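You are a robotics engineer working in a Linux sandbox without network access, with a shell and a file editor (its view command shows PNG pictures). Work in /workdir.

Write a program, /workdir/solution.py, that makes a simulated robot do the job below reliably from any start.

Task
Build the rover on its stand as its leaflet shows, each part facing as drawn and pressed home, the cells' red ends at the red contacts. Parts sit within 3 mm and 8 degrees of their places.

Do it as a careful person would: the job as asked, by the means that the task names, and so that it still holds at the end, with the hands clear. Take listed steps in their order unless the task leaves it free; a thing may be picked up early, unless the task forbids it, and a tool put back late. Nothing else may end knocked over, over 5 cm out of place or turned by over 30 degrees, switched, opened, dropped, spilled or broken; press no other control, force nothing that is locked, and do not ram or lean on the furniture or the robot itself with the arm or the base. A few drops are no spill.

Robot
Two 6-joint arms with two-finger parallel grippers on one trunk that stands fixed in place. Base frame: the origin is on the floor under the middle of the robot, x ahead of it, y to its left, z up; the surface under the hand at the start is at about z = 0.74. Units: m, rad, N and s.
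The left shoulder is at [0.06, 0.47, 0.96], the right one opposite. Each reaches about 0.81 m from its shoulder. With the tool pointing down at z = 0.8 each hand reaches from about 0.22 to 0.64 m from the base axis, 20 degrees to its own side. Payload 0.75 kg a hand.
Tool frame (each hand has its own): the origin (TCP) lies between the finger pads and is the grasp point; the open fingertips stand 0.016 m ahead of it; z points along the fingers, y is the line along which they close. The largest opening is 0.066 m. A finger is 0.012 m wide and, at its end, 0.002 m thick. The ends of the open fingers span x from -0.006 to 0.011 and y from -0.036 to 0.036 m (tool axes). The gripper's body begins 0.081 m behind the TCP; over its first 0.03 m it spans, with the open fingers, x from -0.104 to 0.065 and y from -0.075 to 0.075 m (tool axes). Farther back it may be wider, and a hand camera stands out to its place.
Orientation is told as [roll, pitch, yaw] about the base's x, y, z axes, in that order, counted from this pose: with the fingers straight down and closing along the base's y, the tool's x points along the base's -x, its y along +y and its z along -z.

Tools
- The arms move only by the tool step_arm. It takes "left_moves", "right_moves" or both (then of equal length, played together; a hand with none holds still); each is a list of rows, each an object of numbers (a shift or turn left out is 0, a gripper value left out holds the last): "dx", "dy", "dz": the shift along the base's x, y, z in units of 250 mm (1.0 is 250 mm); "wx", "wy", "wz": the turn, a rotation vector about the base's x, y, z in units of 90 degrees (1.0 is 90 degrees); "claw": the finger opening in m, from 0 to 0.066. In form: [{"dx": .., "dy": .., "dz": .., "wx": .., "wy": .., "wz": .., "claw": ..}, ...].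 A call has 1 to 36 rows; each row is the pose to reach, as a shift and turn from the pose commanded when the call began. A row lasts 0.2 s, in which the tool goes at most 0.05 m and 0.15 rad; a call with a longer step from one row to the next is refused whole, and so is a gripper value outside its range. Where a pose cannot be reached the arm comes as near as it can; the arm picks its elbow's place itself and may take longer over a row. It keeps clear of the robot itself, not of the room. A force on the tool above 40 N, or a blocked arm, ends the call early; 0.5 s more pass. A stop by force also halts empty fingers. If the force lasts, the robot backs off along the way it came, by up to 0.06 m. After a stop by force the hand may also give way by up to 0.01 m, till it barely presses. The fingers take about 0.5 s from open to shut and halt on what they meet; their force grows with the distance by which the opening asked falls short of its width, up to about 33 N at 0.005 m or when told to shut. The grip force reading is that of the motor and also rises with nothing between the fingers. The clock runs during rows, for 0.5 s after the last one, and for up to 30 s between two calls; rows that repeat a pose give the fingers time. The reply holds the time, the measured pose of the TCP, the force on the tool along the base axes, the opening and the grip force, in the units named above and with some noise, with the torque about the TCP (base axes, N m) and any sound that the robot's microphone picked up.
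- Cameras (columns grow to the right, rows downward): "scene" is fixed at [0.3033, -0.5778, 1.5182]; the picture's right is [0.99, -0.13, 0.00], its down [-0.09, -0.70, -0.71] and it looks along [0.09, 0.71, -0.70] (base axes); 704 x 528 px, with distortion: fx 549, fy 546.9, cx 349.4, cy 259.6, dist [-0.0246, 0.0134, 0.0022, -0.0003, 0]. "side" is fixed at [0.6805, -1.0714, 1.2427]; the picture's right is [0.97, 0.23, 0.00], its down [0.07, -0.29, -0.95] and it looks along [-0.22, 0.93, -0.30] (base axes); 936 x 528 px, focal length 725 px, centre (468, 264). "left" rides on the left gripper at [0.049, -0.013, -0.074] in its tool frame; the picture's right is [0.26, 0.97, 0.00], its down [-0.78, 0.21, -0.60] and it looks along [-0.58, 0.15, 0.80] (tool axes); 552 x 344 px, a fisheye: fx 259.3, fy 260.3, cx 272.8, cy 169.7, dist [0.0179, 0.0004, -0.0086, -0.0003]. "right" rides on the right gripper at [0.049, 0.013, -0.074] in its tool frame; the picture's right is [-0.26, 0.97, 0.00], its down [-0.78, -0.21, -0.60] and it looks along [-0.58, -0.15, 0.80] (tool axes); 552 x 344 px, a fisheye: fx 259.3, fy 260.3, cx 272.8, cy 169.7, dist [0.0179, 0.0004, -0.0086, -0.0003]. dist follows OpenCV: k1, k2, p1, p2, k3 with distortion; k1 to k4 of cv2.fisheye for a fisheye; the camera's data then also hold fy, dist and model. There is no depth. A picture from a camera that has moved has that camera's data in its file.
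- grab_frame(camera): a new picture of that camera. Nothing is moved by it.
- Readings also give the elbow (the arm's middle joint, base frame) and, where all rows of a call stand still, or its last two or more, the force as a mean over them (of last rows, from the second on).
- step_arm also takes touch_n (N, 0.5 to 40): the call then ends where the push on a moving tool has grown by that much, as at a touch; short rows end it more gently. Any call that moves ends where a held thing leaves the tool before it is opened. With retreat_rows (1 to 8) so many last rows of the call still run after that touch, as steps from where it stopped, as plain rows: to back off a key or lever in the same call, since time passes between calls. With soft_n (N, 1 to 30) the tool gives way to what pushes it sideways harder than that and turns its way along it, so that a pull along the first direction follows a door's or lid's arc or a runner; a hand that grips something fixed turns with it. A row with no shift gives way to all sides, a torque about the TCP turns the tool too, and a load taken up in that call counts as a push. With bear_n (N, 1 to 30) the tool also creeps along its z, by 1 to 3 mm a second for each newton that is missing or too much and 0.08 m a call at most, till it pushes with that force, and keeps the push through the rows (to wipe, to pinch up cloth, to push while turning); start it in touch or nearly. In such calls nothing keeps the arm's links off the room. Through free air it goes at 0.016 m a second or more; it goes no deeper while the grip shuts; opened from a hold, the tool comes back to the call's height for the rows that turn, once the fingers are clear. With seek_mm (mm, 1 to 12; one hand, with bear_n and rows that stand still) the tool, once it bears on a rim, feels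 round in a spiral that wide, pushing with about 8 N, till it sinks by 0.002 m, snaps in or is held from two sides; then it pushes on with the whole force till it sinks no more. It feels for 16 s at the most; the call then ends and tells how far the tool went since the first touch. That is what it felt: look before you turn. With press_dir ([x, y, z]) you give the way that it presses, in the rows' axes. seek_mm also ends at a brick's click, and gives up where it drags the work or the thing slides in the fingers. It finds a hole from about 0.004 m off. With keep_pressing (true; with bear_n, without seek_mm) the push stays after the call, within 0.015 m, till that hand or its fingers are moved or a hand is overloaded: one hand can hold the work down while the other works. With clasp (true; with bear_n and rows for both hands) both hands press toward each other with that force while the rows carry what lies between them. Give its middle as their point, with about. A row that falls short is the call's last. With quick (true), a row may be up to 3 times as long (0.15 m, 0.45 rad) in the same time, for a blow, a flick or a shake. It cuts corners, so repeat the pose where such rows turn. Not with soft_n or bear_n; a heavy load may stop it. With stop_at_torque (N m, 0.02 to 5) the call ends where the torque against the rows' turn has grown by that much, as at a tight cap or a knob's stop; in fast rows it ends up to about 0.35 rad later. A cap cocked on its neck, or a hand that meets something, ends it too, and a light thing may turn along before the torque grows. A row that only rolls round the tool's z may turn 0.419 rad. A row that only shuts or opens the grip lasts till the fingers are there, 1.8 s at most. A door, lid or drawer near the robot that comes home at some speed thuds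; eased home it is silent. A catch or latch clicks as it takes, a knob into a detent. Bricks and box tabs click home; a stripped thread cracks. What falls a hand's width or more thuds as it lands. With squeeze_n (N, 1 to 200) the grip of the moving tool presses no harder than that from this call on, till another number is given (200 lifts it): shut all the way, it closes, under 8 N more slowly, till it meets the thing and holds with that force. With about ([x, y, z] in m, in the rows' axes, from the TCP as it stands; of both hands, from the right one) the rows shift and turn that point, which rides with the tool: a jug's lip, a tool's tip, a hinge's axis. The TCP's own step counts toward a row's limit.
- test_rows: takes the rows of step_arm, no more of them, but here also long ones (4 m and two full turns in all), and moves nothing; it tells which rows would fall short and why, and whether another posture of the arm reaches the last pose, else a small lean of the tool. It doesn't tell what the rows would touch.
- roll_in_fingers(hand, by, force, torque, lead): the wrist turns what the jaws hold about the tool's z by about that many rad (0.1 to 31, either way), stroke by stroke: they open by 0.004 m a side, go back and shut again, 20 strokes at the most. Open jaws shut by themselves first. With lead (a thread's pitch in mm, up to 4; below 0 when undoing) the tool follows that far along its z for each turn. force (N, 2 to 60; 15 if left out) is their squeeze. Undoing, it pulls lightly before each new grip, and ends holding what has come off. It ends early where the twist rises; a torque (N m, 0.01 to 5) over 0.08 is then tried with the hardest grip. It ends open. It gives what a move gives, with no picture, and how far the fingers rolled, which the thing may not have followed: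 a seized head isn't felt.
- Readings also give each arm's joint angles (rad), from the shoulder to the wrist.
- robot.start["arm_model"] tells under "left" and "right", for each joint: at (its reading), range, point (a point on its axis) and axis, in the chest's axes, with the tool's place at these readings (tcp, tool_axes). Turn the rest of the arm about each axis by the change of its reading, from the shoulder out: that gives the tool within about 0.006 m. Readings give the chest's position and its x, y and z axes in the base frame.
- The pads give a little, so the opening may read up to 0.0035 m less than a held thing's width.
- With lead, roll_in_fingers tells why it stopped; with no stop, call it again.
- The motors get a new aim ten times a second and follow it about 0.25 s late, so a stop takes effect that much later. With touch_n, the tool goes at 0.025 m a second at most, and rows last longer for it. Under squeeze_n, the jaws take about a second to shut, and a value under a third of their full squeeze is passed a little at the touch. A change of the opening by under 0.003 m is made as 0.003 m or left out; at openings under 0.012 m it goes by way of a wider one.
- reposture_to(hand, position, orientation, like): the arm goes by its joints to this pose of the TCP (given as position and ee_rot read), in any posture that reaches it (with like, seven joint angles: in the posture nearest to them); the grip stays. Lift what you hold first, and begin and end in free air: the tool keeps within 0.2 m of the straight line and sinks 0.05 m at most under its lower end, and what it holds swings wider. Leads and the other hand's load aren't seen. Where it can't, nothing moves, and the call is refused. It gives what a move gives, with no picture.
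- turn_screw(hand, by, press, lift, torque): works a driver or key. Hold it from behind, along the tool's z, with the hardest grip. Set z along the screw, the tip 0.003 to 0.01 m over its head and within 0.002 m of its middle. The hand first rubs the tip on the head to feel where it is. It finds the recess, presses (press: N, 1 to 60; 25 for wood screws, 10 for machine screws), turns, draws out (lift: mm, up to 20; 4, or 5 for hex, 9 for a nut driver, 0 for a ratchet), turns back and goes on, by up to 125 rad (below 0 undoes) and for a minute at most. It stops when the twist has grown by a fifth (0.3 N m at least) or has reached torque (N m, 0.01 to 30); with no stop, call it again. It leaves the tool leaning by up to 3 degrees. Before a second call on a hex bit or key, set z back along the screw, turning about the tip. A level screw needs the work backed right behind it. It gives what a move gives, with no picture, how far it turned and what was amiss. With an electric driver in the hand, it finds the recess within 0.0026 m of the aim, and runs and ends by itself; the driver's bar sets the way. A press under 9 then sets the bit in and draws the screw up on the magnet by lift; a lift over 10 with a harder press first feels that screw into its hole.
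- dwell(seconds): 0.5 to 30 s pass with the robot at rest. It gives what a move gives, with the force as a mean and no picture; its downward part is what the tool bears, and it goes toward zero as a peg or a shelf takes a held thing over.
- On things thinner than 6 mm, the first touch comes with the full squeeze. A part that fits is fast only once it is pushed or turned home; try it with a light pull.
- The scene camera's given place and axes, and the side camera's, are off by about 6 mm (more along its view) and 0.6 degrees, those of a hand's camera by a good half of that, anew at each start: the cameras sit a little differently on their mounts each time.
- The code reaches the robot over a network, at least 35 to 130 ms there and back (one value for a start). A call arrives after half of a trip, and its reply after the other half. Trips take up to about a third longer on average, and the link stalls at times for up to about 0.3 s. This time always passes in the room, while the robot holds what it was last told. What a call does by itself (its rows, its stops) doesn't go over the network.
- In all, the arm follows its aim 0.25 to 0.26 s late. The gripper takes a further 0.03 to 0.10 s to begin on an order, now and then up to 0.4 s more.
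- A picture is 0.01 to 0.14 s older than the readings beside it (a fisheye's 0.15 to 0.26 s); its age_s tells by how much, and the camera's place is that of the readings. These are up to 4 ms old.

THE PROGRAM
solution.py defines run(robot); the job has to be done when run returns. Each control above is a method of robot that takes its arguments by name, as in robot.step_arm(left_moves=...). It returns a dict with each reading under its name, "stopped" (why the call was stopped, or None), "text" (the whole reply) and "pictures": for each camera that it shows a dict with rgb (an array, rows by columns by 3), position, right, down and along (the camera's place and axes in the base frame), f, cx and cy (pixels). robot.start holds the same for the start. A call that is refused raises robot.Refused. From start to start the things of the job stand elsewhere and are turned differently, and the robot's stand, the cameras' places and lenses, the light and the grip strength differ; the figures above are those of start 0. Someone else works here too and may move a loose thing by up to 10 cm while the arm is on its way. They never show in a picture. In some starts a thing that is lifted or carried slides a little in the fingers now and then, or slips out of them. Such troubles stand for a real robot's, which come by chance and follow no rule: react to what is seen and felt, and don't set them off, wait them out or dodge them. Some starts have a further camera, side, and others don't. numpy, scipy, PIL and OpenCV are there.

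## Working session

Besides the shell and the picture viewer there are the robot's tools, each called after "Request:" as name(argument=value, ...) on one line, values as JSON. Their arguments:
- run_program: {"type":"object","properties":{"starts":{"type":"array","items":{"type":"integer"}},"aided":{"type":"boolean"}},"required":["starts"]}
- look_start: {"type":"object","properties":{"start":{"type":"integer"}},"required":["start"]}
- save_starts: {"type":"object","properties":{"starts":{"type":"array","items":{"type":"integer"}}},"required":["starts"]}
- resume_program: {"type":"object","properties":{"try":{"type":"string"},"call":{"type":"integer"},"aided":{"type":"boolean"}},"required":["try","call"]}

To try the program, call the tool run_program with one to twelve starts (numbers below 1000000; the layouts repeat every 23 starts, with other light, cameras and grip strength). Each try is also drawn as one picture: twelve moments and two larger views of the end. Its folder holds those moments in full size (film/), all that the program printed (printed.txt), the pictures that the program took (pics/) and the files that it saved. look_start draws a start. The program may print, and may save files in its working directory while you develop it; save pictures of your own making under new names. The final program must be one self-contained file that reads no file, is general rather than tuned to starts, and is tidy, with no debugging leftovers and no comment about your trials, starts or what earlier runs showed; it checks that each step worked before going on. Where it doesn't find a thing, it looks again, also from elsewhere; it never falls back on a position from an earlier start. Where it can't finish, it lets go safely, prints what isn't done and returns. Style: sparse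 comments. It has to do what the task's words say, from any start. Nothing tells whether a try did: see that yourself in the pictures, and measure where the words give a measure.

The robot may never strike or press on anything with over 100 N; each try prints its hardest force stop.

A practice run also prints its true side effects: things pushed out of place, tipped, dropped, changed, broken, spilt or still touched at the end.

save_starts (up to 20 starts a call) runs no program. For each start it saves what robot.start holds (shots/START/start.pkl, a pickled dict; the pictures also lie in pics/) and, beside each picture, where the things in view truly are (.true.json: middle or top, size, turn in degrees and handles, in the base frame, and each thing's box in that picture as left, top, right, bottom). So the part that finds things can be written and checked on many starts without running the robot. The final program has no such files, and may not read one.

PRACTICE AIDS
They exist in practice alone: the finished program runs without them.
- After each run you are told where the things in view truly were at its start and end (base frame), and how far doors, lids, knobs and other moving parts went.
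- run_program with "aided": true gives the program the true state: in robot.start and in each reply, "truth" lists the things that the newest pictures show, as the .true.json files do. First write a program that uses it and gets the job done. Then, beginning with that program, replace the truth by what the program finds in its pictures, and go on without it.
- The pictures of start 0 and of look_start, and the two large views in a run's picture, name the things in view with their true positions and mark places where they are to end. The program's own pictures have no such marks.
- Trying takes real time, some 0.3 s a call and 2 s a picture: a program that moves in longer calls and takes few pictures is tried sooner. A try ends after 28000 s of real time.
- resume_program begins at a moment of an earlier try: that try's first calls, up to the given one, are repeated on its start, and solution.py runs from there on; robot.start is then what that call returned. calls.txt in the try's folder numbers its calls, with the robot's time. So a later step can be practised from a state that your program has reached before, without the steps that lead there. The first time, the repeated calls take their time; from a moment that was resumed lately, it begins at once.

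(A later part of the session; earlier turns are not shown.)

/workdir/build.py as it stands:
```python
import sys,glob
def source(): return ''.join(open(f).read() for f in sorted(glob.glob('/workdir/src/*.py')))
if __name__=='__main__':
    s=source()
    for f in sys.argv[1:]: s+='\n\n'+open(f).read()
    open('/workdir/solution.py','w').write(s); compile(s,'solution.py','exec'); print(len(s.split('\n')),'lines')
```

```bash
cd /workdir; cat src/h_search.py; cat src/f_bench.py
```

```text
# ---------------------------------------------------------------- finding parts

LOOKOUTS = [(-90, 110), (-90, 300), (150, 320), (170, 120), (-90, -130), (-70, -340), (190, -340), (190, -130)]
FAINTEST = 0.25
ABOUT_FACE = pose(R=rot(np.pi * EZ))


class Missing(Trouble):
    """A part isn't where it was thought to be."""

    def __init__(self, part, why):
        super().__init__(f"the {part.name} {why}")
        self.part = part


def next_door(points):
    return points[..., 1] < MAT[0, 1] - 10


def visibility(picture, points):
    pixels = picture.project(points)
    return np.mean(picture.inside(pixels) & (sample(picture.backdrop[0], pixels) > np.linalg.norm(points - picture.T[:3, 3], axis=1) - 12))


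def facing(part, T, pictures):
    """How much pictures speak for the mast's lens being where pose T has it rather than on the head's other side."""
    total = 0.0
    for picture in pictures if part.name == "mast" else ():
        eye, spots = picture.T[:3, 3], apply(T, RANDOM.uniform((-18, -14, 77), (18, 14, 99), (600, 3)))
        light, shown = picture.tones(sample(picture.smooth, picture.project(spots)))[:, 0], picture.inside(picture.project(spots))
        hits = [cast([(part.shape, A)] + picture.bodies, eye, unit(spots - eye)) for A in (T, T @ ABOUT_FACE)]
        colours = [np.where(shown & (colour >= 0), np.take(COLOUR_NAMES, colour), "") for _, colour, _, _ in hits]
        head = light[(colours[0] == "grey") & (colours[1] == "grey")]
        for k, sign in enumerate((1, -1)):
            lens = light[(colours[k] == "black") & (hits[k][3] == 0) & np.isin(colours[1 - k], ("grey", "mat"))]
            if len(lens) > 5 and len(head) > 30 and np.median(head) > -0.8:
                total += sign * min(len(lens) / 30, 1) * np.clip((np.median(head) - np.median(lens)) / 0.35 - 1, -1, 1)
    return total


class Chart:
    """Gathers the hints of several pictures on a grid between two corners of the bench."""

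    def __init__(self, pictures, easel, corners):
        z, x, y = np.meshgrid((5, 15, 30, 66, 92), *(np.arange(low, high, 4.0) for low, high in zip(*corners)), indexing="ij")
        self.pictures, self.points, self.size, self.rays = pictures, np.c_[x.ravel(), y.ravel(), z.ravel()], z.shape, []
        index = np.flatnonzero((np.abs(self.points[:, :2]) < (125, 60)).all(1) | (self.points[:, 2] < 50))
        index = index[clearance(easel, self.points[index, None] * (1, 1, 0), np.zeros(1), 5) > 4]
        self.weight = np.full(len(self.points), 0.4)
        for picture in pictures:
            pixels, reach = picture.project(self.points[index]), np.linalg.norm(self.points[index] - picture.T[:3, 3], axis=1)
            shown = picture.inside(pixels) & (sample(picture.backdrop[0], pixels) > reach - 15) & (picture.focal[0] / reach > 0.45)
            self.rays.append((index[shown], pixels[shown], np.minimum(picture.focal[0] / reach[shown], 1)))
            self.weight[index[shown]] += self.rays[-1][2]

    def spots(self, kind, taken):
        """Places where the pictures agree on a kind's colours, or on unexplained edges; best first."""
        value, points = np.zeros(len(self.points)), self.points
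        for picture, (index, pixels, weight) in zip(self.pictures, self.rays):
            hint = picture.hint(kind.keys)
            for shape, T in taken:
                corners = picture.project(apply(T, shape.vertices))
                if picture.inside(corners).any() and np.ptp(corners, axis=0).max() < 400:
                    outline = cv2.convexHull(corners.round().astype(np.int32))
                    cv2.polylines(cv2.fillConvexPoly(hint, outline, 0), [outline], True, 0, 7)
            value[index] += weight * np.sqrt(sample(hint, pixels))
        value = (value / self.weight) ** 2 * (1 - points[:, 2] / 400)
        value = np.ravel([cv2.GaussianBlur(layer, (0, 0), kind.shape.radius / 16 + 0.3) for layer in value.reshape(self.size)])
        value[(np.abs(points[:, 1]) > 398) | (points[:, 0] < -192)] *= 0.35
        if not kind.keys:
            # Without a colour to go by, a part can't be told from the things of the next station.
            value[next_door(points)] = 0
        found, top = [], value.max()
        while len(found) < (6 if kind.keys else 10) and value.max() > max(0.15 * top, 0.003):
            found.append(points[value.argmax()])
            value[np.linalg.norm(points[:, :2] - found[-1][:2], axis=1) < min(kind.shape.radius + 8, 38)] = 0
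        return found


class Finder(Bench):
    """Finds the parts and keeps track of them."""

    def refreshed(self, picture, *but):
        return picture.posed(picture.T, self.bodies(*but) + picture.hands)

    def witnesses(self, pictures, spot, part):
        """The pictures that show a spot best, with all else that is known drawn in."""
        points = spot + sphere_points(30) * (1, 1, 0.2) * part.shape.radius
        worth = [visibility(p, points) ** 2 * p.focal[0] / np.linalg.norm(spot - p.T[:3, 3]) for p in pictures]
        return [self.refreshed(pictures[k], part) for k in np.argsort(worth)[:-5:-1] if worth[k] > 0.25 * max(worth)]

    def identify(self, part, chart):
        """Searches a chart's pictures for a part; gives the support for the place found."""
        kind, pictures, best = part.kind, chart.pictures, 0.12
        taken = [(other.shape, other.T) for other in self.parts if other.T is not None and not other.holder] + part.dismissed
        for T in RACKED.get(part.name, ()):
            spot = apply(T, part.shape.middle)
            views = self.witnesses(pictures, spot, part)
            if views and all(apart(T, other)[0] > 15 for _, other in taken) and kind.scorer(views, spot, 10)(T[None], 3)[0] > FAINTEST:
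                part.T = T
                return 1.0
        for spot in chart.spots(kind, taken):
            views = self.witnesses(pictures, spot, part)
            if views:
                Ts, scores = kind.guesses(kind.scorer(views, spot, 35), spot, 4 + part.shape.radius / 4)
                scores *= (1 if len(views) > 1 else 0.8) * (0.5 if next_door(spot) else 1)
                if scores[0] > best:
                    part.T, best = Ts[0], scores[0]
                dbg("identify", part.name, spot, scores[:2], len(views))
            if best > 1.1:
                break
        return best

    def confirm(self, part, chart, support):
        """Takes a close look where a part was seen only faintly, and at the next likeliest places if it isn't there."""
        for _ in range(3):
            if part.T is None or support > 0.55:
                return
            try:
                return self.examine(part)
            except Missing:
                part.T = None
                support = self.identify(part, chart)
        part.T = part.T if support > 0.55 else None

    def lost(self):
        return sorted((part for part in self.parts if part.T is None and not part.holder), key=lambda part: list(KINDS).index(part.name))

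    def observer(self, spot, distance, **wishes):
        """Brings the hand that has the better view of a spot there."""
        costs = [self.viewpoints(arm, spot, distance, **wishes)[1][0] + 1.5 * self.parked(arm) + 100 * bool(arm.load) for arm in self.arms]
        arm = self.arms[np.argmin(costs)]
        self.park(self.other(arm))
        self.go_to_view(arm, spot, distance, **wishes)
        return arm

    def survey(self, near=None, pictures=()):
        """Looks for the parts whose place isn't known: round a spot first, then all over the bench."""
        rounds = [(LOOKOUTS, 75, MAT), (np.array(LOOKOUTS[::-1]) * 1.1 + (15, 0), 55, TABLE)]
        if near is not None:
            near = np.clip(near[:2], *MAT)
            rounds.insert(0, (near + np.outer((-1, 1), (0, 40)), 65, np.clip(near + np.outer((-1, 1), (180, 180)), *TABLE)))
        margin, self.margin = self.margin, 45
        for spots, elevation, corners in rounds:
            pictures = list(pictures)
            for spot in spots:
                try:
                    arm = self.observer(np.r_[spot, 10], 290, elevation=elevation, unlike=[p.T[:3, 3] for p in pictures[-1:]])
                    pictures.append(self.look(arm))
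                except Trouble:
                    continue
            for arm in self.arms:
                self.park(arm)
            chart = Chart(pictures + [self.overview()], self.easel, corners)
            for part, support in [(part, self.identify(part, chart)) for part in self.lost()]:
                self.confirm(part, chart, support)
            if not self.lost():
                break
        self.margin = margin

    def search(self, parts):
        """Looks everywhere for one of these parts, also where they were ruled out."""
        for part in parts:
            part.dismissed = []
        self.survey()
        if all(part.T is None for part in parts):
            raise Trouble(f"no {parts[0].name} is in sight")

    def examine(self, part):
        """Looks at a loose part from close by and fixes its pose."""
        spot, views, scores = part.middle, [], [0]
        for elevation in (70, 45, 50):
            try:
                arm = self.observer(spot, 120 + part.shape.radius, elevation=elevation, unlike=[p.T[:3, 3] for p in views], but=[part])
            except Trouble:
                continue
            views.append(self.look(arm, part))
            if elevation < 70:
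                Ts, scores = part.kind.guesses(part.kind.scorer(views, spot, 20), spot, 6, [part.T])
                rival = [s for T, s in zip(Ts, scores) if part.kind.gap(Ts[0], T)[1] > 25 * DEG]
                dbg("examine", part.name, scores[:3], rival[:1], part.kind.gap(part.T, Ts[0]))
                if scores[0] > 0.5 and max(rival, default=0) < 0.9 * scores[0]:
                    break
        if scores[0] < (0.85 if next_door(spot) else 0.4 if part.kind.keys else 0.28):
            part.dismissed = part.dismissed[-2:] + [(part.shape, part.T)]
            raise Missing(part, "isn't where it was seen")
        part.T = fit_edges(part.shape, Ts[0], [(p, p.bodies) for p in views], belief(4, 6), (6, 4, 2), gap=2, slack=0.8)[0]
        part.facing = facing(part, part.T, views)
        dbg("facing %.1f" % part.facing) if part.name == "mast" else 0
        if part.facing < -0.5:
            part.facing = 0.0
            part.T = self.match(part, part.T @ ABOUT_FACE, views, 3, 4)[0]
        self.walls[0] = NEXT_STATION, pose(min(part.middle[1] + 450, 0) * EY)

    def sunk(self, part):
        """How far a part seems to lie below or above what it stands on, where that is an error of sight."""
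        feet = apply(part.T, part.kind.corners)
        feet = feet[feet[:, 2] < feet[:, 2].min() + 1]
        gaps = np.array([cast(self.bodies(part), foot + 4.5 * EZ, -EZ[None])[0][0] - 4.5 for foot in feet])
        gaps = gaps[gaps < 2.5]
        return np.median(gaps) if len(gaps) else min(feet[0, 2], 0)

    @staticmethod
    def match(part, T, pictures, shift, turn, R=np.eye(3)):
        """A part's pose in some pictures, near T by these errors along the axes R, and the support for it."""
        shape, middle = part.shape, apply(T, part.shape.middle)
        prior, M = belief(shift, turn, R), lever(middle - T[:3, 3])
        clues = [Clues(picture, middle, shape.radius + 3 * np.max(shift)) for picture in pictures]
        support = supporter(shape, clues, 1.0 if part.kind.keys else 2.0)

        def score(Ts, spread):
            steps = np.c_[Ts[:, :3, :3] @ shape.middle + Ts[:, :3, 3] - middle, Rotation.from_matrix(Ts[:, :3, :3] @ T[:3, :3].T).as_rotvec()]
            return support(Ts, spread) - 0.01 * ((steps @ prior) * steps).sum(1)

        scale = np.array([1, 0.7, 0.5, 0.3, 0.2])
        Ts, scores = anneal(score, np.array([T] * 3), shape.middle, scale * np.max(shift), scale * np.max(turn), 50)
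        found, _, outlines = fit_edges(shape, Ts[0], [(p, p.bodies) for p in pictures], M.T @ prior @ M, (5, 3, 2), T, 2, 0.3)
        if scores[0] > FAINTEST:
            part.facing += facing(part, found, pictures)
        dbg_match(part, T, found, pictures, outlines, scores[0])
        return found, scores[0]


# ---------------------------------------------------------------- the bench

CHASSIS, FIXTURES, BENCH = Shape(chassis()), Shape(fixtures(), 2), Shape(bench(), 20)
LEAFLET, LEAFLET_FOOT, LEAFLET_LEAN = Shape(leaflet(), 5), Shape(leaflet_foot(), 10), pose(R=rot(30.5 * DEG * EY))
NEXT_STATION, PALM = Shape(next_station(), 100), Shape(palm(), 100)
STATION = [(CHASSIS, pose()), (FIXTURES, pose()), (BENCH, pose())]
MAT, TABLE = np.array([(-216, -452), (312, 433)]), np.array([(-216, -560), (400, 433)])
looks_of = functools.cache(Looks)


@functools.cache
def finger_shape(gap, colour="blind"):
    return Shape(fingers(gap, colour), 1 if colour == "black" else 10)


def supporter(shape, clues, edge_share=1.0):
    """A function that scores poses of a shape by the mean support of several pictures."""
    def score(Ts, spread):
        total = 0
        for clue in clues:
            faces, edges = clue.scores(looks_of(shape), Ts, spread)
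            total = total + faces + edge_share * edges
        return total / len(clues)
    return score


def overhang(points):
    """How far points are beyond those from which a dropped part would stay on the table."""
    return np.maximum(TABLE[0, 0] - points[..., 0], points[..., 1] - TABLE[1, 1]) + 75 + 0.4 * points[..., 2]


def find_station(picture):
    """How well the chassis shows, the station's pose in the base frame, and the picture posed in the station's."""
    picture = picture.posed(shifted(picture.T, (-450, 0, -740)), [(BENCH, pose())])
    score = supporter(CHASSIS, [Clues(picture, np.zeros(3), 600)])
    Ts = np.array([pose((x, y, 0), rot(EZ * yaw * DEG)) for x in range(-120, 121, 15)
                   for y in range(-300, 301, 15) for yaw in (-15, 0, 15)])
    Ts = Ts[np.argsort(-score(Ts, 16))[:6]]
    Ts, scores = anneal(score, Ts, CHASSIS.middle, np.outer([12, 8, 5, 3, 2], (1, 1, 0.3)), np.outer([6, 4, 2, 1, 1], EZ))
    T = fit_edges(CHASSIS, Ts[0], [(picture, [])], belief(10, (0.6, 0.6, 3)), (4, 3, 2), gap=2)[0]
    eye, seen = picture.T[:3, 3], apply(T, 57 * EZ)
    seen = eye + (seen - eye) * (eye[2] - 57) / (eye[2] - seen[2])
    return scores[0], pose(seen + (450, 0, 683), rot(EZ * rotvec(T)[2])), picture.posed(inv(T) @ picture.T, STATION)


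class Bench:
    """The two arms and what is known of the things around them."""

    def __init__(self, robot, parts):
        self.link = Link(robot)
        self.arms = [Arm(self.link, name) for name in ("left", "right")]
        self.parts, self.scene_camera, self.margin, self.leeway = parts, None, 45, 0.0
        self.easel = [(LEAFLET, pose((170, y, 0)) @ LEAFLET_LEAN) for y in (-200, 200)]
        self.rover, self.walls = pose(), [(NEXT_STATION, pose())]

    def other(self, arm):
        return self.arms[1 - self.arms.index(arm)]

    def remoteness(self, spots):
        return np.min([length((spots - arm.chain.shoulder)[..., :2]) for arm in self.arms], 0)

    def bodies(self, *but):
        return [(CHASSIS, self.rover)] + STATION[1:] + self.easel + [
            (part.shape, part.T) for part in self.parts if part.T is not None and not part.holder and part not in but]

    def obstacles(self, *but):
        return self.bodies(*but) + self.walls

    def hands(self, *but):
        """The hands and what they hold, as bodies."""
        found = []
        for arm in self.arms:
            tool = arm.tool
            if arm not in but:
                found += [(finger_shape(round(arm.gap) or -2), tool), (PALM, tool)]
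            if arm.load and arm.load not in but:
                found.append((arm.load.shape, tool @ arm.load.grip))
        return found

    # ------------------------------------------------------------ moving

    def bulk(self, arm, q, gap=None):
        """Spheres that fill an arm's hand, forearm and load at many joint readings."""
        Ts = arm.chain.forward(q + arm.calibration.offsets)
        error = between(arm.chain.forward(q[0] + arm.calibration.offsets), arm.calibration.predict(q[0])[0])
        Ts[:, :3, 3] += error[:3]
        groups = [hand_at(Ts, arm.gap if gap is None else gap, arm.side), arm.limb(q)]
        if arm.load:
            points = apply(arm.load.grip, arm.load.skin)
            groups.append((points @ Ts[:, :3, :3].transpose(0, 2, 1) + Ts[:, None, :3, 3], np.ones(len(points))))
        return np.concatenate([c for c, _ in groups], 1), np.concatenate([r for _, r in groups])

    def room(self, arm, q, gap=None):
        """Clearance from the bench, the things on it and the other arm."""
        centres, radii = self.bulk(arm, q, gap)
        other = self.other(arm)
        theirs, sizes = self.bulk(other, other.q[None])
        return np.min([clearance(self.obstacles(), centres, radii, self.margin + 5), arm.pedestal_room(q) - 8,
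                       sphere_gap(centres, radii, theirs[0], sizes)], 0)

    def route(self, arm, goal, gap=None):
        """Joint waypoints that keep clear of everything, or None."""
        begin = arm.q
        ends = [self.room(arm, q[None], gap)[0] for q in (begin, goal)]
        lifts = [np.array([0, -a, b, 0, 0, 0]) for a, b in ((0, 0), (0.12, 0.04), (0.25, 0.15), (0.45, 0.4))]
        routes = [[begin, begin + a, goal + b, goal] for a in lifts for b in lifts]
        rises = [q + np.clip(arm.turns(q, np.r_[40 * EZ, 0, 0, 0], PAD), -0.3, 0.3) for q in (begin, goal)]
        routes += [[begin, rises[0], rises[0] + a, end + b, end, goal] for a in lifts[:3] for b in lifts[:3] for end in (goal, rises[1])]
        routes.sort(key=lambda r: np.abs(np.diff(r, axis=0)).sum())
        for _ in range(120):
            a, b = (lifts[RANDOM.integers(4)] + RANDOM.normal(size=6) * (0.1, 0.05, 0.15, 0.1, 0.15, 0) for _ in "ab")
            middle = (begin + goal) / 2
            middle[:3] += RANDOM.random() * (arm.home[:3] - middle[:3]) + lifts[RANDOM.integers(4)][:3]
            routes.append([begin, begin + a * RANDOM.random(), middle, goal + b * RANDOM.random(), goal])
        best, fallback = -self.margin, None
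        for route in routes:
            q = np.vstack([np.linspace(a, b, int((np.abs(b - a) * (40, 40, 30, 15, 15, 8)).max()) + 2) for a, b in zip(route, route[1:])])
            inner = np.array(route[1:-1])
            if (inner[:, 4] < min(0.2, begin[4])).any() or (inner[:, 2] < min(0.5, begin[2], goal[2])).any() or not within_range(inner):
                continue
            tips = arm.chain.forward(q + arm.calibration.offsets)[:, :3, 3]
            way = np.r_[0, np.cumsum(length(np.diff(tips, axis=0)))]
            room = self.room(arm, q, gap)
            short = (room - np.minimum(self.margin, np.minimum(ends[0] + 0.2 * way, ends[1] + 0.2 * (way[-1] - way)) - 2)).min()
            if arm.load:
                risk = overhang(tips)
                short = min(short, -0.03 * (risk.max() - max(risk[0], risk[-1], 0) - 15))
            if short >= 0:
                return route[1:]
            if short > best and room.min() >= min(6, min(ends) - 1):
                best, fallback = short, route[1:]
        return fallback

    def travel(self, arm, goal, claw=None, pace=1.0):
        route = self.route(arm, goal, claw)
        if route is None:
            raise Trouble("no free way for the arm")
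        if not arm.follow(route, pace, claw):
            raise Trouble("the arm was stopped on its way")

    @staticmethod
    def berth(arm):
        """Where an arm waits: off to its side, or with a load, over the mat."""
        if arm.load:
            return arm.joints(pose((-90, -310 * arm.side, 170), TOOL_DOWN))
        return np.r_[arm.home[:3], 0, arm.home[4], np.clip(arm.q[5], -1.5, 1.5)]

    def parked(self, arm):
        return np.abs(arm.q - self.berth(arm))[:3].max() < 0.15

    def park(self, arm):
        if not self.parked(arm):
            self.travel(arm, self.berth(arm))

    # ------------------------------------------------------------ seeing

    def viewpoints(self, arm, marks, distance, elevation=60, unlike=(), but=(), avoid=None):
        """Joint readings from which the hand's camera has some spots in view, with their costs, best first."""
        marks, directions = np.atleast_2d(marks).astype(float), sphere_points(260)
        target, directions = marks.mean(0), directions[directions[:, 2] > 0.25]
        bodies = self.bodies(*but) + self.hands(arm, *but)
        hidden = np.mean([cast(bodies, mark, directions)[0] < distance for mark in marks], 0)
        cost = 2 * np.abs(np.arcsin(directions[:, 2]) - elevation * DEG) + 6 * hidden
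        for eye in unlike:
            cost += 4 * (directions @ unit(eye - target)) ** 6
        sight = swing((-0.36, -0.1 * arm.side, 1), EZ)
        R = np.array([swing(EZ, -d) for d in directions])[:, None] @ about(2, np.arange(16) * np.pi / 8) @ sight
        found = []
        for stretch in (1, 1.25, 1.6):
            Ts = poses((target + directions * distance * stretch)[:, None] - R @ arm.mount[:3, 3], R)
            q, strain = arm.strain(Ts)
            total = cost[:, None] + strain + 5 * (stretch - 1) + 0.5 * np.abs(q - arm.q).max(-1)
            found.append(np.c_[total.ravel(), q.reshape(-1, 6)])
        found = np.vstack(found)
        found = found[np.argsort(found[:, 0])[:np.isfinite(found[:, 0]).sum()]]
        for k in range(0, len(found), 200):
            some = found[k:k + 200]
            if avoid:
                some = some[sphere_gap(*self.bulk(arm, some[:, 1:], 66), *avoid) > 45]
            if len(some) > 3:
                some = some[self.room(arm, some[:, 1:], None if arm.load else 66) > 0.7 * self.margin]
            if len(some) > 3:
                return some[:, 1:], some[:, 0]
        return [], [np.inf]

    def go_to_view(self, arm, marks, distance, **wishes):
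        for q in self.viewpoints(arm, marks, distance, **wishes)[0][:12:3]:
            route = self.route(arm, q, None if arm.load else 66)
            if route and arm.follow(route, claw=None if arm.load else 66):
                return
        raise Trouble("no place to look from")

    def posed(self, arm, picture, q, *but):
        if arm.grey is not None:
            picture.grey = arm.grey
        tool = arm.calibration.predict(q)[0]
        picture.hands = self.hands(arm, *but) + [(finger_shape(round(arm.gap) or -2), tool)]
        picture = picture.posed(tool @ arm.mount, self.bodies(*but) + picture.hands)
        arm.grey = picture.grey
        return picture

    def look(self, arm, *but):
        """A picture from a hand; where it shows the chassis, it also teaches the arm where it is."""
        picture, q = self.link.picture(arm.name), arm.q
        picture.sighted = self.sight_chassis(arm, self.posed(arm, picture, q), q)
        return self.posed(arm, picture, q, *but)

    def sight_chassis(self, arm, picture, q):
        tool, covariance = arm.calibration.predict(q)
        if np.linalg.norm(picture.T[:3, 3] - CHASSIS.middle) > 450:
            return False
        M = lever(self.rover[:3, 3] - tool[:3, 3])
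        covariance = M @ covariance @ M.T
        doubt, T = np.sqrt(np.trace(covariance[:3, :3])), self.rover
        others = [body for body in picture.bodies if body[0] is not CHASSIS]
        jolted = self.link.jolted and doubt < 6
        slide = np.diag([25.0 * jolted, 0, 0, 0, 0, 0])
        if doubt > 6 or jolted:
            score = supporter(CHASSIS, [Clues(picture.posed(picture.T, [(BENCH, pose())] + picture.hands), CHASSIS.middle, 200)])
        if doubt > 6:
            Ts = np.array([nudged(T, step) for step in RANDOM.multivariate_normal(np.zeros(6), 1.5 * covariance, 600)])
            Ts = Ts[np.argsort(-score(Ts, 16))[:6]]
            T = anneal(score, Ts, CHASSIS.middle, (10, 8, 6, 4, 3, 2, 2, 1), (4, 3, 3, 2, 2, 1.5, 1, 1), 40)[0][0]
        starts = [T]
        if jolted:
            Ts = np.array([shifted(T, x * EX) for x in range(-24, 25, 2)])
            starts.append(Ts[score(Ts, 3).argmax()])
        widths = (8, 5, 3, 2) if doubt > 2.5 or jolted else (4, 2)
        fits = [fit_edges(CHASSIS, T, [(picture, others)], np.linalg.inv(2 * covariance + 4 * slide), widths, self.rover, 4) for T in starts]
        T, info, (outline,) = max(fits, key=lambda fit: fit[2][0].weights.sum())
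        dbg_sight(arm, self, T, outline, doubt)
        if outline.weights.sum() < 60 or outline.weights.mean() < 0.25:
            return False
        if jolted:
            noise = np.linalg.inv(info / 4 + belief(50, 20))
            self.slid(slide[0] @ np.linalg.solve(covariance + noise + slide, between(self.rover, T)))
        arm.calibration.add(q, self.rover @ inv(T) @ tool, M.T @ (info / 4) @ M)
        return True

    def slid(self, distance):
        """Notes that the chassis has slid along its stand."""
        dbg("slid %.1f" % distance)
        self.link.jolted = False
        if abs(distance) > 0.6:
            self.rover = shifted(self.rover, distance * EX)
            for part in self.parts:
                if part.seat:
                    part.T = shifted(part.T, distance * EX)

    def overview(self):
        picture = self.link.picture("scene")
        picture.hands = self.hands()
        return picture.posed(self.scene_camera, self.bodies() + picture.hands)

    # ------------------------------------------------------------ getting ready

    def set_up(self):
        """Finds the station and the easel and calibrates both arms; gives the pictures taken."""
        found = []
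        for turn in (0, 0.6, -0.6):
            for arm in self.arms:
                arm.follow([arm.home + (turn, 0, 0, 0, 0, 0)], claw=66)
            found.append(find_station(self.link.picture("scene")))
            dbg("station", turn, found[-1][0], found[-1][1][:3, 3])
            if found[-1][0] > 0.45:
                break
        score, origin, scene = max(found, key=lambda station: station[0])
        if score < 0.1:
            raise Trouble("the chassis isn't in sight")
        self.scene_camera = scene.T
        self.walls.append((Shape([box("blind", (PEDESTAL[0] - 300, 0), (300, 620), (600, PEDESTAL[1]))], 100), inv(origin)))
        for arm in self.arms:
            arm.set_origin(origin)
        pictures = [scene]
        for arm in self.arms:
            pictures += self.calibrate(arm)
            self.park(arm)
        self.find_easel(pictures)
        self.margin = 20
        return pictures

    def calibrate(self, arm):
        shots = []
        for x, distance, elevation in ((0, 250, 60), (-40, 220, 45), (30, 220, 60), (-30, 210, 75)):
            self.go_to_view(arm, (x, 0, 95), distance - 35, elevation=elevation, unlike=[p.T[:3, 3] for p, _ in shots])
            shots.append((self.posed(arm, self.link.picture(arm.name), arm.q), arm.q))
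        self.fit_mount(arm, [picture for picture, _ in shots])
        waiting = shots
        for _ in range(2):
            waiting = [(picture, q) for picture, q in waiting if not self.sight_chassis(arm, self.posed(arm, picture, q), q)]
        if len(waiting) > 2:
            raise Trouble(f"the {arm.name} hand can't make out the chassis")
        return [self.posed(arm, picture, q) for picture, q in shots]

    @staticmethod
    def fit_mount(arm, pictures):
        """Finds how the camera sits on the hand from the outline of the fingers."""
        views = [(picture.posed(arm.mount, []), []) for picture in pictures]
        T = fit_edges(finger_shape(66, "black"), pose(), views, belief(3, 0.3), (30, 16, 8, 4, 2), gap=4, rim=True)[0]
        arm.mount = inv(T) @ arm.mount

    def find_easel(self, pictures):
        known = STATION + [(Shape(back_wall(), 500), pose())]
        score = supporter(LEAFLET, [Clues(picture.posed(picture.T, known), np.array([300.0, 0, 130]), 700) for picture in pictures], 2.0)
        Ts = np.array([[pose((x, y, 0), rot(EZ * yaw * DEG)) @ LEAFLET_LEAN for x in range(150, 351, 20) for yaw in range(-18, 19, 6)]
                       for y in range(-250, 251, 25)])
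        Ts = np.array([row[score(row, 30).argmax()] for row in Ts])
        for sizes, count in (((20, 14, 10), 10), ((12, 10, 8), 5), ((8, 6, 5, 4, 3), 3)):
            # The leaflet's long edges fit wherever it stands along them, so that is tried out anew each time.
            Ts = np.concatenate([Ts, [Ts[0] @ pose(y * EY) for y in range(-150, 151, 10)]])
            Ts = Ts[np.argsort(-score(Ts, sizes[0]))[:count]]
            Ts = anneal(score, Ts, np.zeros(3), np.outer(sizes, (1, 1, 0)), np.outer(sizes, EZ) / 4)[0]
        self.easel = [(LEAFLET, Ts[0]), (LEAFLET_FOOT, Ts[0] @ inv(LEAFLET_LEAN))]
```

```bash
cd /workdir; python build.py t_dev.py; rm -rf tmp/src_029; cp -r src tmp/src_029
```

```text
2918 lines
```

Request:
run_program(starts=[138,140,143,146,148,152,157,151])

```text
start 138: the program ran to its end; ended at 1462 s after 942 calls; force stops 0; side effects: none; picture: runs/029_start138/film.png
truly, at the start (base frame, m): rover wheel middle [0.555, 0.439, 0.771], turned 0.0 degrees; rover wheel middle [0.555, 0.393, 0.771], turned 0.0 degrees; rover wheel middle [0.555, 0.347, 0.771], turned 0.0 degrees; rover wheel middle [0.555, 0.301, 0.771], turned 0.0 degrees; rover cell middle [0.347, 0.29, 0.753], turned -90.0 degrees; rover cell middle [0.387, 0.29, 0.753], turned -90.0 degrees; rover computer middle [0.407, 0.452, 0.755], turned -121.0 degrees; rover heat sink middle [0.475, 0.059, 0.748], turned -136.0 degrees; motor board middle [0.412, 0.023, 0.752], turned 110.0 degrees; rover fuse middle [0.473, -0.225, 0.743], turned -89.0 degrees; rover lamp middle [0.302, 0.065, 0.752], turned 10.0 degrees; rover lamp middle [0.639, -0.219, 0.752], turned 109.0 degrees; laser scanner middle [0.288, 0.163, 0.758], turned 95.0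 degrees; camera mast middle [0.439, -0.124, 0.751], turned -9.0 degrees; range sensor middle [0.324, -0.044, 0.747], turned 17.0 degrees; rover bumper middle [0.33, -0.179, 0.75], turned -114.0 degrees
truly, at the end (base frame, m): rover wheel middle [0.418, 0.187, 0.78], turned 0.0 degrees; rover wheel middle [0.522, 0.187, 0.78], turned 0.0 degrees; rover wheel middle [0.418, 0.073, 0.78], turned 0.0 degrees; rover wheel middle [0.522, 0.073, 0.78], turned 0.0 degrees; rover cell middle [0.453, 0.13, 0.806], turned -92.0 degrees; rover cell middle [0.487, 0.13, 0.805], turned -91.0 degrees; rover computer middle [0.47, 0.13, 0.829], turned -90.0 degrees; rover heat sink middle [0.476, 0.13, 0.832], turned 180.0 degrees; motor board middle [0.443, 0.13, 0.833], turned -90.0 degrees; rover fuse middle [0.527, 0.101, 0.806], turned -90.0 degrees; rover lamp middle [0.404, 0.099, 0.808], turned -38.0 degrees; rover lamp middle [0.404, 0.161, 0.808], turned 176.0 degrees; laser scanner middle [0.55, 0.13, 0.823], turned 38.0 degrees; camera mast middle [0.402, 0.13, 0.847], turned -90.0 degrees; range sensor middle [0.375, 0.13, 0.814], turned -90.0 degrees; rover bumper middle [0.358, 0.13, 0.806], turned 90.0 degrees
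t 1462 cpu 179 pics 212 calls 942 seated 16 [] rss 488

start 140: the program ran to its end; ended at 1916 s after 1151 calls; force stops 0; side effects: none; picture: runs/029_start140/film.png
truly, at the start (base frame, m): rover wheel middle [0.555, 0.339, 0.771], turned 0.0 degrees; rover wheel middle [0.555, 0.293, 0.771], turned 0.0 degrees; rover wheel middle [0.555, 0.247, 0.771], turned 0.0 degrees; rover wheel middle [0.555, 0.201, 0.771], turned 0.0 degrees; rover cell middle [0.347, 0.19, 0.753], turned -90.0 degrees; rover cell middle [0.387, 0.19, 0.753], turned -90.0 degrees; rover computer middle [0.456, 0.139, 0.748], turned -177.0 degrees; rover heat sink middle [0.472, -0.058, 0.748], turned -48.0 degrees; motor board middle [0.629, 0.059, 0.752], turned 99.0 degrees; rover fuse middle [0.315, 0.102, 0.743], turned 165.0 degrees; rover lamp middle [0.402, -0.067, 0.752], turned -23.0 degrees; rover lamp middle [0.524, -0.359, 0.752], turned 115.0 degrees; laser scanner middle [0.293, -0.184, 0.758], turned 16.0 degrees; camera mast middle [0.419, -0.253, 0.751], turned -92.0 degrees; range sensor middle [0.598, -0.146, 0.757], turned 160.0 degrees; rover bumper middle [0.39, -0.341, 0.75], turned -31.0 degrees
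truly, at the end (base frame, m): rover wheel middle [0.417, 0.087, 0.78], turned 0.0 degrees; rover wheel middle [0.521, 0.087, 0.78], turned 0.0 degrees; rover wheel middle [0.418, -0.027, 0.78], turned -180.0 degrees; rover wheel middle [0.522, -0.027, 0.78], turned -180.0 degrees; rover cell middle [0.453, 0.03, 0.805], turned -90.0 degrees; rover cell middle [0.487, 0.03, 0.805], turned -91.0 degrees; rover computer middle [0.47, 0.03, 0.829], turned -89.0 degrees; rover heat sink middle [0.476, 0.03, 0.832], turned 0.0 degrees; motor board middle [0.443, 0.03, 0.833], turned -90.0 degrees; rover fuse middle [0.527, 0.002, 0.807], turned 90.0 degrees; rover lamp middle [0.403, 0.061, 0.808], turned 46.0 degrees; laser scanner middle [0.55, 0.03, 0.823], turned 47.0 degrees; camera mast middle [0.402, 0.03, 0.847], turned -88.0 degrees; range sensor middle [0.375, 0.03, 0.814], turned -90.0 degrees; rover bumper middle [0.358, 0.029, 0.806], turned -90.0 degrees; boot stick middle [0.35, -0.494, 0.762], turned -90.0 degrees
t 1916 cpu 257 pics 262 calls 1151 seated 16 [] rss 742

start 143: the program ran to its end; ended at 1419 s after 906 calls; force stops 0; side effects: none; picture: runs/029_start143/film.png
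truly, at the start (base frame, m): rover wheel middle [0.555, 0.339, 0.771], turned 0.0 degrees; rover wheel middle [0.555, 0.293, 0.771], turned 0.0 degrees; rover wheel middle [0.555, 0.247, 0.771], turned 0.0 degrees; rover wheel middle [0.555, 0.201, 0.771], turned 0.0 degrees; rover cell middle [0.347, 0.19, 0.753], turned -90.0 degrees; rover cell middle [0.387, 0.19, 0.753], turned -90.0 degrees; rover computer middle [0.425, 0.321, 0.758], turned 154.0 degrees; rover heat sink middle [0.674, 0.332, 0.748], turned 44.0 degrees; motor board middle [0.42, -0.065, 0.752], turned -53.0 degrees; rover fuse middle [0.504, -0.067, 0.743], turned 135.0 degrees; rover lamp middle [0.659, -0.229, 0.752], turned 134.0 degrees; rover lamp middle [0.529, -0.119, 0.747], turned 89.0 degrees; laser scanner middle [0.619, -0.094, 0.758], turned 101.0 degrees; camera mast middle [0.344, -0.329, 0.749], turned -96.0 degrees; range sensor middle [0.593, -0.297, 0.751], turned 126.0 degrees; rover bumper middle [0.341, -0.04, 0.75], turned -23.0 degrees
truly, at the end (base frame, m): rover wheel middle [0.418, 0.087, 0.78], turned 0.0 degrees; rover wheel middle [0.522, 0.087, 0.78], turned 0.0 degrees; rover wheel middle [0.419, -0.027, 0.78], turned -180.0 degrees; rover wheel middle [0.523, -0.027, 0.78], turned 0.0 degrees; rover cell middle [0.453, 0.03, 0.805], turned -90.0 degrees; rover cell middle [0.487, 0.03, 0.805], turned -90.0 degrees; rover computer middle [0.47, 0.03, 0.829], turned -90.0 degrees; rover heat sink middle [0.476, 0.03, 0.832], turned 0.0 degrees; motor board middle [0.443, 0.03, 0.833], turned -89.0 degrees; rover fuse middle [0.528, 0.001, 0.806], turned -90.0 degrees; rover lamp middle [0.404, 0.061, 0.808], turned 166.0 degrees; rover lamp middle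 [0.405, -0.001, 0.808], turned -122.0 degrees; laser scanner middle [0.55, 0.03, 0.823], turned 130.0 degrees; camera mast middle [0.403, 0.03, 0.847], turned -90.0 degrees; range sensor middle [0.375, 0.03, 0.814], turned -90.0 degrees; rover bumper middle [0.358, 0.03, 0.806], turned 91.0 degrees
t 1419 cpu 171 pics 206 calls 906 seated 16 [] rss 478

start 146: the program ran to its end; ended at 1683 s after 1013 calls; force stops 0; side effects: none; picture: runs/029_start146/film.png
truly, at the start (base frame, m): rover wheel middle [0.505, 0.339, 0.771], turned 0.0 degrees; rover wheel middle [0.505, 0.293, 0.771], turned 0.0 degrees; rover wheel middle [0.505, 0.247, 0.771], turned 0.0 degrees; rover wheel middle [0.505, 0.201, 0.771], turned 0.0 degrees; rover cell middle [0.297, 0.19, 0.753], turned -90.0 degrees; rover cell middle [0.337, 0.19, 0.753], turned -90.0 degrees; rover computer middle [0.563, 0.087, 0.748], turned -93.0 degrees; rover heat sink middle [0.408, 0.384, 0.748], turned 85.0 degrees; motor board middle [0.554, -0.125, 0.752], turned -76.0 degrees; rover fuse middle [0.608, -0.197, 0.743], turned 170.0 degrees; rover lamp middle [0.458, -0.061, 0.752], turned 18.0 degrees; rover lamp middle [0.425, -0.078, 0.752], turned 105.0 degrees; laser scanner middle [0.359, -0.113, 0.758], turned 152.0 degrees; camera mast middle [0.343, -0.047, 0.749], turned -51.0 degrees; range sensor middle [0.663, -0.195, 0.747], turned 31.0 degrees; rover bumper middle [0.542, -0.067, 0.75], turned -11.0 degrees
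truly, at the end (base frame, m): rover wheel middle [0.367, 0.087, 0.78], turned 0.0 degrees; rover wheel middle [0.471, 0.087, 0.78], turned -180.0 degrees; rover wheel middle [0.368, -0.027, 0.78], turned 0.0 degrees; rover wheel middle [0.472, -0.027, 0.78], turned 0.0 degrees; rover cell middle [0.403, 0.03, 0.805], turned -89.0 degrees; rover cell middle [0.437, 0.03, 0.805], turned -89.0 degrees; rover computer middle [0.42, 0.03, 0.829], turned -90.0 degrees; rover heat sink middle [0.426, 0.03, 0.832], turned 0.0 degrees; motor board middle [0.393, 0.03, 0.833], turned -90.0 degrees; rover fuse middle [0.477, 0.002, 0.806], turned -90.0 degrees; rover lamp middle [0.354, 0.061, 0.808], turned 90.0 degrees; rover lamp middle [0.354, -0.001, 0.808], turned -169.0 degrees; laser scanner middle [0.5, 0.03, 0.823], turned 146.0 degrees; camera mast middle [0.352, 0.03, 0.847], turned -89.0 degrees; range sensor middle [0.325, 0.03, 0.814], turned -90.0 degrees; rover bumper middle [0.308, 0.03, 0.806], turned 90.0 degrees
t 1683 cpu 213 pics 230 calls 1013 seated 16 [] rss 583

start 148: the program ran to its end; ended at 3606 s after 1998 calls; force stops 1, the hardest at 40 N; side effects: rv wheel2 is still touched; picture: runs/029_start148/film.png
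truly, at the start (base frame, m): rover wheel middle [0.555, 0.289, 0.771], turned 0.0 degrees; rover wheel middle [0.555, 0.243, 0.771], turned 0.0 degrees; rover wheel middle [0.555, 0.197, 0.771], turned 0.0 degrees; rover wheel middle [0.555, 0.151, 0.771], turned 0.0 degrees; rover cell middle [0.347, 0.14, 0.753], turned -90.0 degrees; rover cell middle [0.387, 0.14, 0.753], turned -90.0 degrees; rover computer middle [0.299, 0.243, 0.748], turned -178.0 degrees; rover heat sink middle [0.281, 0.07, 0.748], turned 160.0 degrees; motor board middle [0.313, 0.012, 0.752], turned 93.0 degrees; rover fuse middle [0.366, -0.158, 0.743], turned -120.0 degrees; rover lamp middle [0.51, -0.254, 0.752], turned -108.0 degrees; rover lamp middle [0.616, -0.097, 0.752], turned -162.0 degrees; laser scanner middle [0.636, -0.227, 0.758], turned 161.0 degrees; camera mast middle [0.677, -0.42, 0.749], turned -126.0 degrees; range sensor middle [0.366, -0.364, 0.747], turned -98.0 degrees; rover bumper middle [0.329, -0.183, 0.75], turned -172.0 degrees
truly, at the end (base frame, m): rover wheel middle [0.555, 0.289, 0.771], turned 0.0 degrees; rover wheel middle [0.555, 0.243, 0.771], turned 0.0 degrees; rover wheel middle [0.423, -0.091, 0.783], turned 179.0 degrees; rover wheel middle [0.371, -0.145, 0.75], turned 134.0 degrees; rover cell middle [0.453, -0.02, 0.805], turned -90.0 degrees; rover cell middle [0.487, -0.02, 0.805], turned -90.0 degrees; rover computer middle [0.471, -0.02, 0.829], turned -90.0 degrees; rover heat sink middle [0.477, -0.02, 0.832], turned 90.0 degrees; motor board middle [0.444, -0.02, 0.833], turned -90.0 degrees; rover fuse middle [0.527, -0.049, 0.806], turned -90.0 degrees; rover lamp middle [0.405, 0.011, 0.808], turned 106.0 degrees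; rover lamp middle [0.404, -0.051, 0.808], turned -15.0 degrees; laser scanner middle [0.551, -0.02, 0.823], turned 134.0 degrees; camera mast middle [0.403, -0.02, 0.847], turned -90.0 degrees; range sensor middle [0.376, -0.02, 0.814], turned -90.0 degrees; rover bumper middle [0.359, -0.02, 0.806], turned 90.0 degrees
rm.tool @ arm.mount)[:3, 3]] + eyes[-1:], avoid=self.swept(arm, seat))
                    ^^^^^^^^^^^^^^^^^^^^^^^^^^^^^^^^^^^^^^^^^^^^^^^^^^^^^^^^^^^^^^^^^^^^^^^^^^^^^^^^
  File "solution.py", line 1453, in go_to_view
    if route and arm.follow(route, claw=None if arm.load else 66):
                 ~~~~~~~~~~^^^^^^^^^^^^^^^^^^^^^^^^^^^^^^^^^^^^^^
  File "solution.py", line 1187, in follow
    if not self.send(aims + aims[-1:], claw):
           ~~~~~~~~~^^^^^^^^^^^^^^^^^^^^^^^^
  File "solution.py", line 1157, in send
    reply = self.link.step(**{f"{self.name}_moves": rows}, **options)
  File "solution.py", line 1021, in step
    self.reply = self.listen(self.robot.step_arm(**arguments))
                             ~~~~~~~~~~~~~~~~~~~^^^^^^^^^^^^^
  File "solution.py", line 2899, in step_arm
    if r["t"] > 3600: raise TimeUp()
                      ^^^^^^^^^^^^^^
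<run_path>.TimeUp

t 3598 cpu 421 pics 415 calls 1998 seated 12 ['wheel'] rss 499

start 152: the program ran to its end; ended at 1797 s after 1115 calls; force stops 0; side effects: none; picture: runs/029_start152/film.png
truly, at the start (base frame, m): rover wheel middle [0.555, 0.289, 0.771], turned 0.0 degrees; rover wheel middle [0.555, 0.243, 0.771], turned 0.0 degrees; rover wheel middle [0.555, 0.197, 0.771], turned 0.0 degrees; rover wheel middle [0.555, 0.151, 0.771], turned 0.0 degrees; rover cell middle [0.347, 0.14, 0.753], turned -90.0 degrees; rover cell middle [0.387, 0.14, 0.753], turned -90.0 degrees; rover computer middle [0.338, 0.261, 0.755], turned 63.0 degrees; rover heat sink middle [0.312, -0.036, 0.748], turned -52.0 degrees; motor board middle [0.406, -0.096, 0.752], turned -95.0 degrees; rover fuse middle [0.653, -0.138, 0.743], turned 78.0 degrees; rover lamp middle [0.629, -0.063, 0.752], turned 11.0 degrees; rover lamp middle [0.28, -0.156, 0.752], turned -115.0 degrees; laser scanner middle [0.341, -0.325, 0.758], turned 122.0 degrees; camera mast middle [0.436, -0.365, 0.751], turned -73.0 degrees; range sensor middle [0.493, -0.14, 0.747], turned 76.0 degrees; rover bumper middle [0.495, -0.239, 0.753], turned 34.0 degrees
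truly, at the end (base frame, m): rover wheel middle [0.418, 0.037, 0.78], turned 0.0 degrees; rover wheel middle [0.522, 0.037, 0.78], turned 0.0 degrees; rover wheel middle [0.418, -0.077, 0.78], turned 0.0 degrees; rover wheel middle [0.522, -0.077, 0.78], turned -180.0 degrees; rover cell middle [0.453, -0.02, 0.805], turned -90.0 degrees; rover cell middle [0.487, -0.02, 0.806], turned -91.0 degrees; rover computer middle [0.47, -0.02, 0.829], turned -90.0 degrees; rover heat sink middle [0.476, -0.02, 0.832], turned -89.0 degrees; motor board middle [0.443, -0.021, 0.833], turned -90.0 degrees; rover fuse middle [0.527, -0.05, 0.806], turned -90.0 degrees; rover lamp middle [0.404, 0.011, 0.808], turned -62.0 degrees; rover lamp middle [0.404, -0.051, 0.808], turned -145.0 degrees; laser scanner middle [0.55, -0.02, 0.823], turned -163.0 degrees; camera mast middle [0.403, -0.02, 0.847], turned -91.0 degrees; range sensor middle [0.375, -0.02, 0.814], turned -90.0 degrees; rover bumper middle [0.358, -0.02, 0.806], turned -90.0 degrees
t 1797 cpu 207 pics 236 calls 1115 seated 16 [] rss 455

start 157: the program ran to its end; ended at 1997 s after 1185 calls; force stops 0; side effects: none; picture: runs/029_start157/film.png
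truly, at the start (base frame, m): rover wheel middle [0.555, 0.389, 0.771], turned 0.0 degrees; rover wheel middle [0.555, 0.343, 0.771], turned 0.0 degrees; rover wheel middle [0.555, 0.297, 0.771], turned 0.0 degrees; rover wheel middle [0.555, 0.251, 0.771], turned 0.0 degrees; rover cell middle [0.347, 0.24, 0.753], turned -90.0 degrees; rover cell middle [0.387, 0.24, 0.753], turned -90.0 degrees; rover computer middle [0.399, 0.46, 0.748], turned 90.0 degrees; rover heat sink middle [0.543, 0.191, 0.748], turned 171.0 degrees; motor board middle [0.359, -0.061, 0.752], turned -59.0 degrees; rover fuse middle [0.647, 0.152, 0.743], turned 135.0 degrees; rover lamp middle [0.406, -0.108, 0.752], turned 93.0 degrees; rover lamp middle [0.633, -0.106, 0.752], turned 178.0 degrees; laser scanner middle [0.31, -0.016, 0.758], turned 109.0 degrees; camera mast middle [0.596, 0.062, 0.751], turned 125.0 degrees; range sensor middle [0.548, -0.306, 0.747], turned 38.0 degrees; rover bumper middle [0.68, -0.233, 0.75], turned 28.0 degrees
truly, at the end (base frame, m): rover wheel middle [0.418, 0.137, 0.78], turned 0.0 degrees; rover wheel middle [0.522, 0.137, 0.78], turned 0.0 degrees; rover wheel middle [0.418, 0.023, 0.78], turned 180.0 degrees; rover wheel middle [0.522, 0.023, 0.78], turned 0.0 degrees; rover cell middle [0.453, 0.08, 0.805], turned -90.0 degrees; rover cell middle [0.487, 0.08, 0.805], turned -90.0 degrees; rover computer middle [0.47, 0.08, 0.829], turned -90.0 degrees; rover heat sink middle [0.476, 0.08, 0.832], turned 180.0 degrees; motor board middle [0.443, 0.08, 0.833], turned -90.0 degrees; rover fuse middle [0.527, 0.051, 0.806], turned -91.0 degrees; rover lamp middle [0.404, 0.049, 0.808], turned -163.0 degrees; rover lamp middle [0.404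, 0.111, 0.808], turned -153.0 degrees; laser scanner middle [0.55, 0.08, 0.823], turned 125.0 degrees; camera mast middle [0.403, 0.08, 0.847], turned -89.0 degrees; range sensor middle [0.375, 0.08, 0.814], turned -90.0 degrees; rover bumper middle [0.358, 0.08, 0.806], turned -90.0 degrees
t 1996 cpu 259 pics 273 calls 1185 seated 16 [] rss 619

start 151: the program ran to its end; ended at 1785 s after 1105 calls; force stops 0; side effects: none; picture: runs/029_start151/film.png
truly, at the start (base frame, m): rover wheel middle [0.555, 0.339, 0.771], turned 0.0 degrees; rover wheel middle [0.555, 0.293, 0.771], turned 0.0 degrees; rover wheel middle [0.555, 0.247, 0.771], turned 0.0 degrees; rover wheel middle [0.555, 0.201, 0.771], turned 0.0 degrees; rover cell middle [0.347, 0.19, 0.753], turned -90.0 degrees; rover cell middle [0.387, 0.19, 0.753], turned -90.0 degrees; rover computer middle [0.552, 0.419, 0.748], turned -154.0 degrees; rover heat sink middle [0.457, 0.236, 0.748], turned 124.0 degrees; motor board middle [0.438, -0.307, 0.749], turned 177.0 degrees; rover fuse middle [0.309, 0.03, 0.743], turned 148.0 degrees; rover lamp middle [0.663, -0.207, 0.752], turned -27.0 degrees; rover lamp middle [0.487, -0.328, 0.752], turned -123.0 degrees; laser scanner middle [0.331, -0.308, 0.758], turned 1.0 degrees; camera mast middle [0.633, 0.058, 0.749], turned -101.0 degrees; range sensor middle [0.589, -0.218, 0.75], turned 16.0 degrees; rover bumper middle [0.519, -0.092, 0.746], turned -76.0 degrees
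truly, at the end (base frame, m): rover wheel middle [0.418, 0.087, 0.78], turned 0.0 degrees; rover wheel middle [0.522, 0.087, 0.78], turned 0.0 degrees; rover wheel middle [0.419, -0.027, 0.78], turned -180.0 degrees; rover wheel middle [0.523, -0.027, 0.78], turned 0.0 degrees; rover cell middle [0.453, 0.03, 0.805], turned -90.0 degrees; rover cell middle [0.487, 0.03, 0.805], turned -91.0 degrees; rover computer middle [0.47, 0.03, 0.829], turned -89.0 degrees; rover heat sink middle [0.476, 0.03, 0.832], turned -90.0 degrees; motor board middle [0.443, 0.03, 0.833], turned -90.0 degrees; rover fuse middle [0.528, 0.001, 0.806], turned -89.0 degrees; rover lamp middle [0.405, -0.001, 0.808], turned -93.0 degrees; rover lamp middle [0.404, 0.061, 0.808], turned -159.0 degrees; laser scanner middle [0.55, 0.03, 0.823], turned 67.0 degrees; camera mast middle [0.403, 0.03, 0.847], turned -90.0 degrees; range sensor middle [0.375, 0.03, 0.814], turned -90.0 degrees; rover bumper middle [0.358, 0.03, 0.806], turned -90.0 degrees
t 1785 cpu 238 pics 236 calls 1105 seated 16 [] rss 677
```

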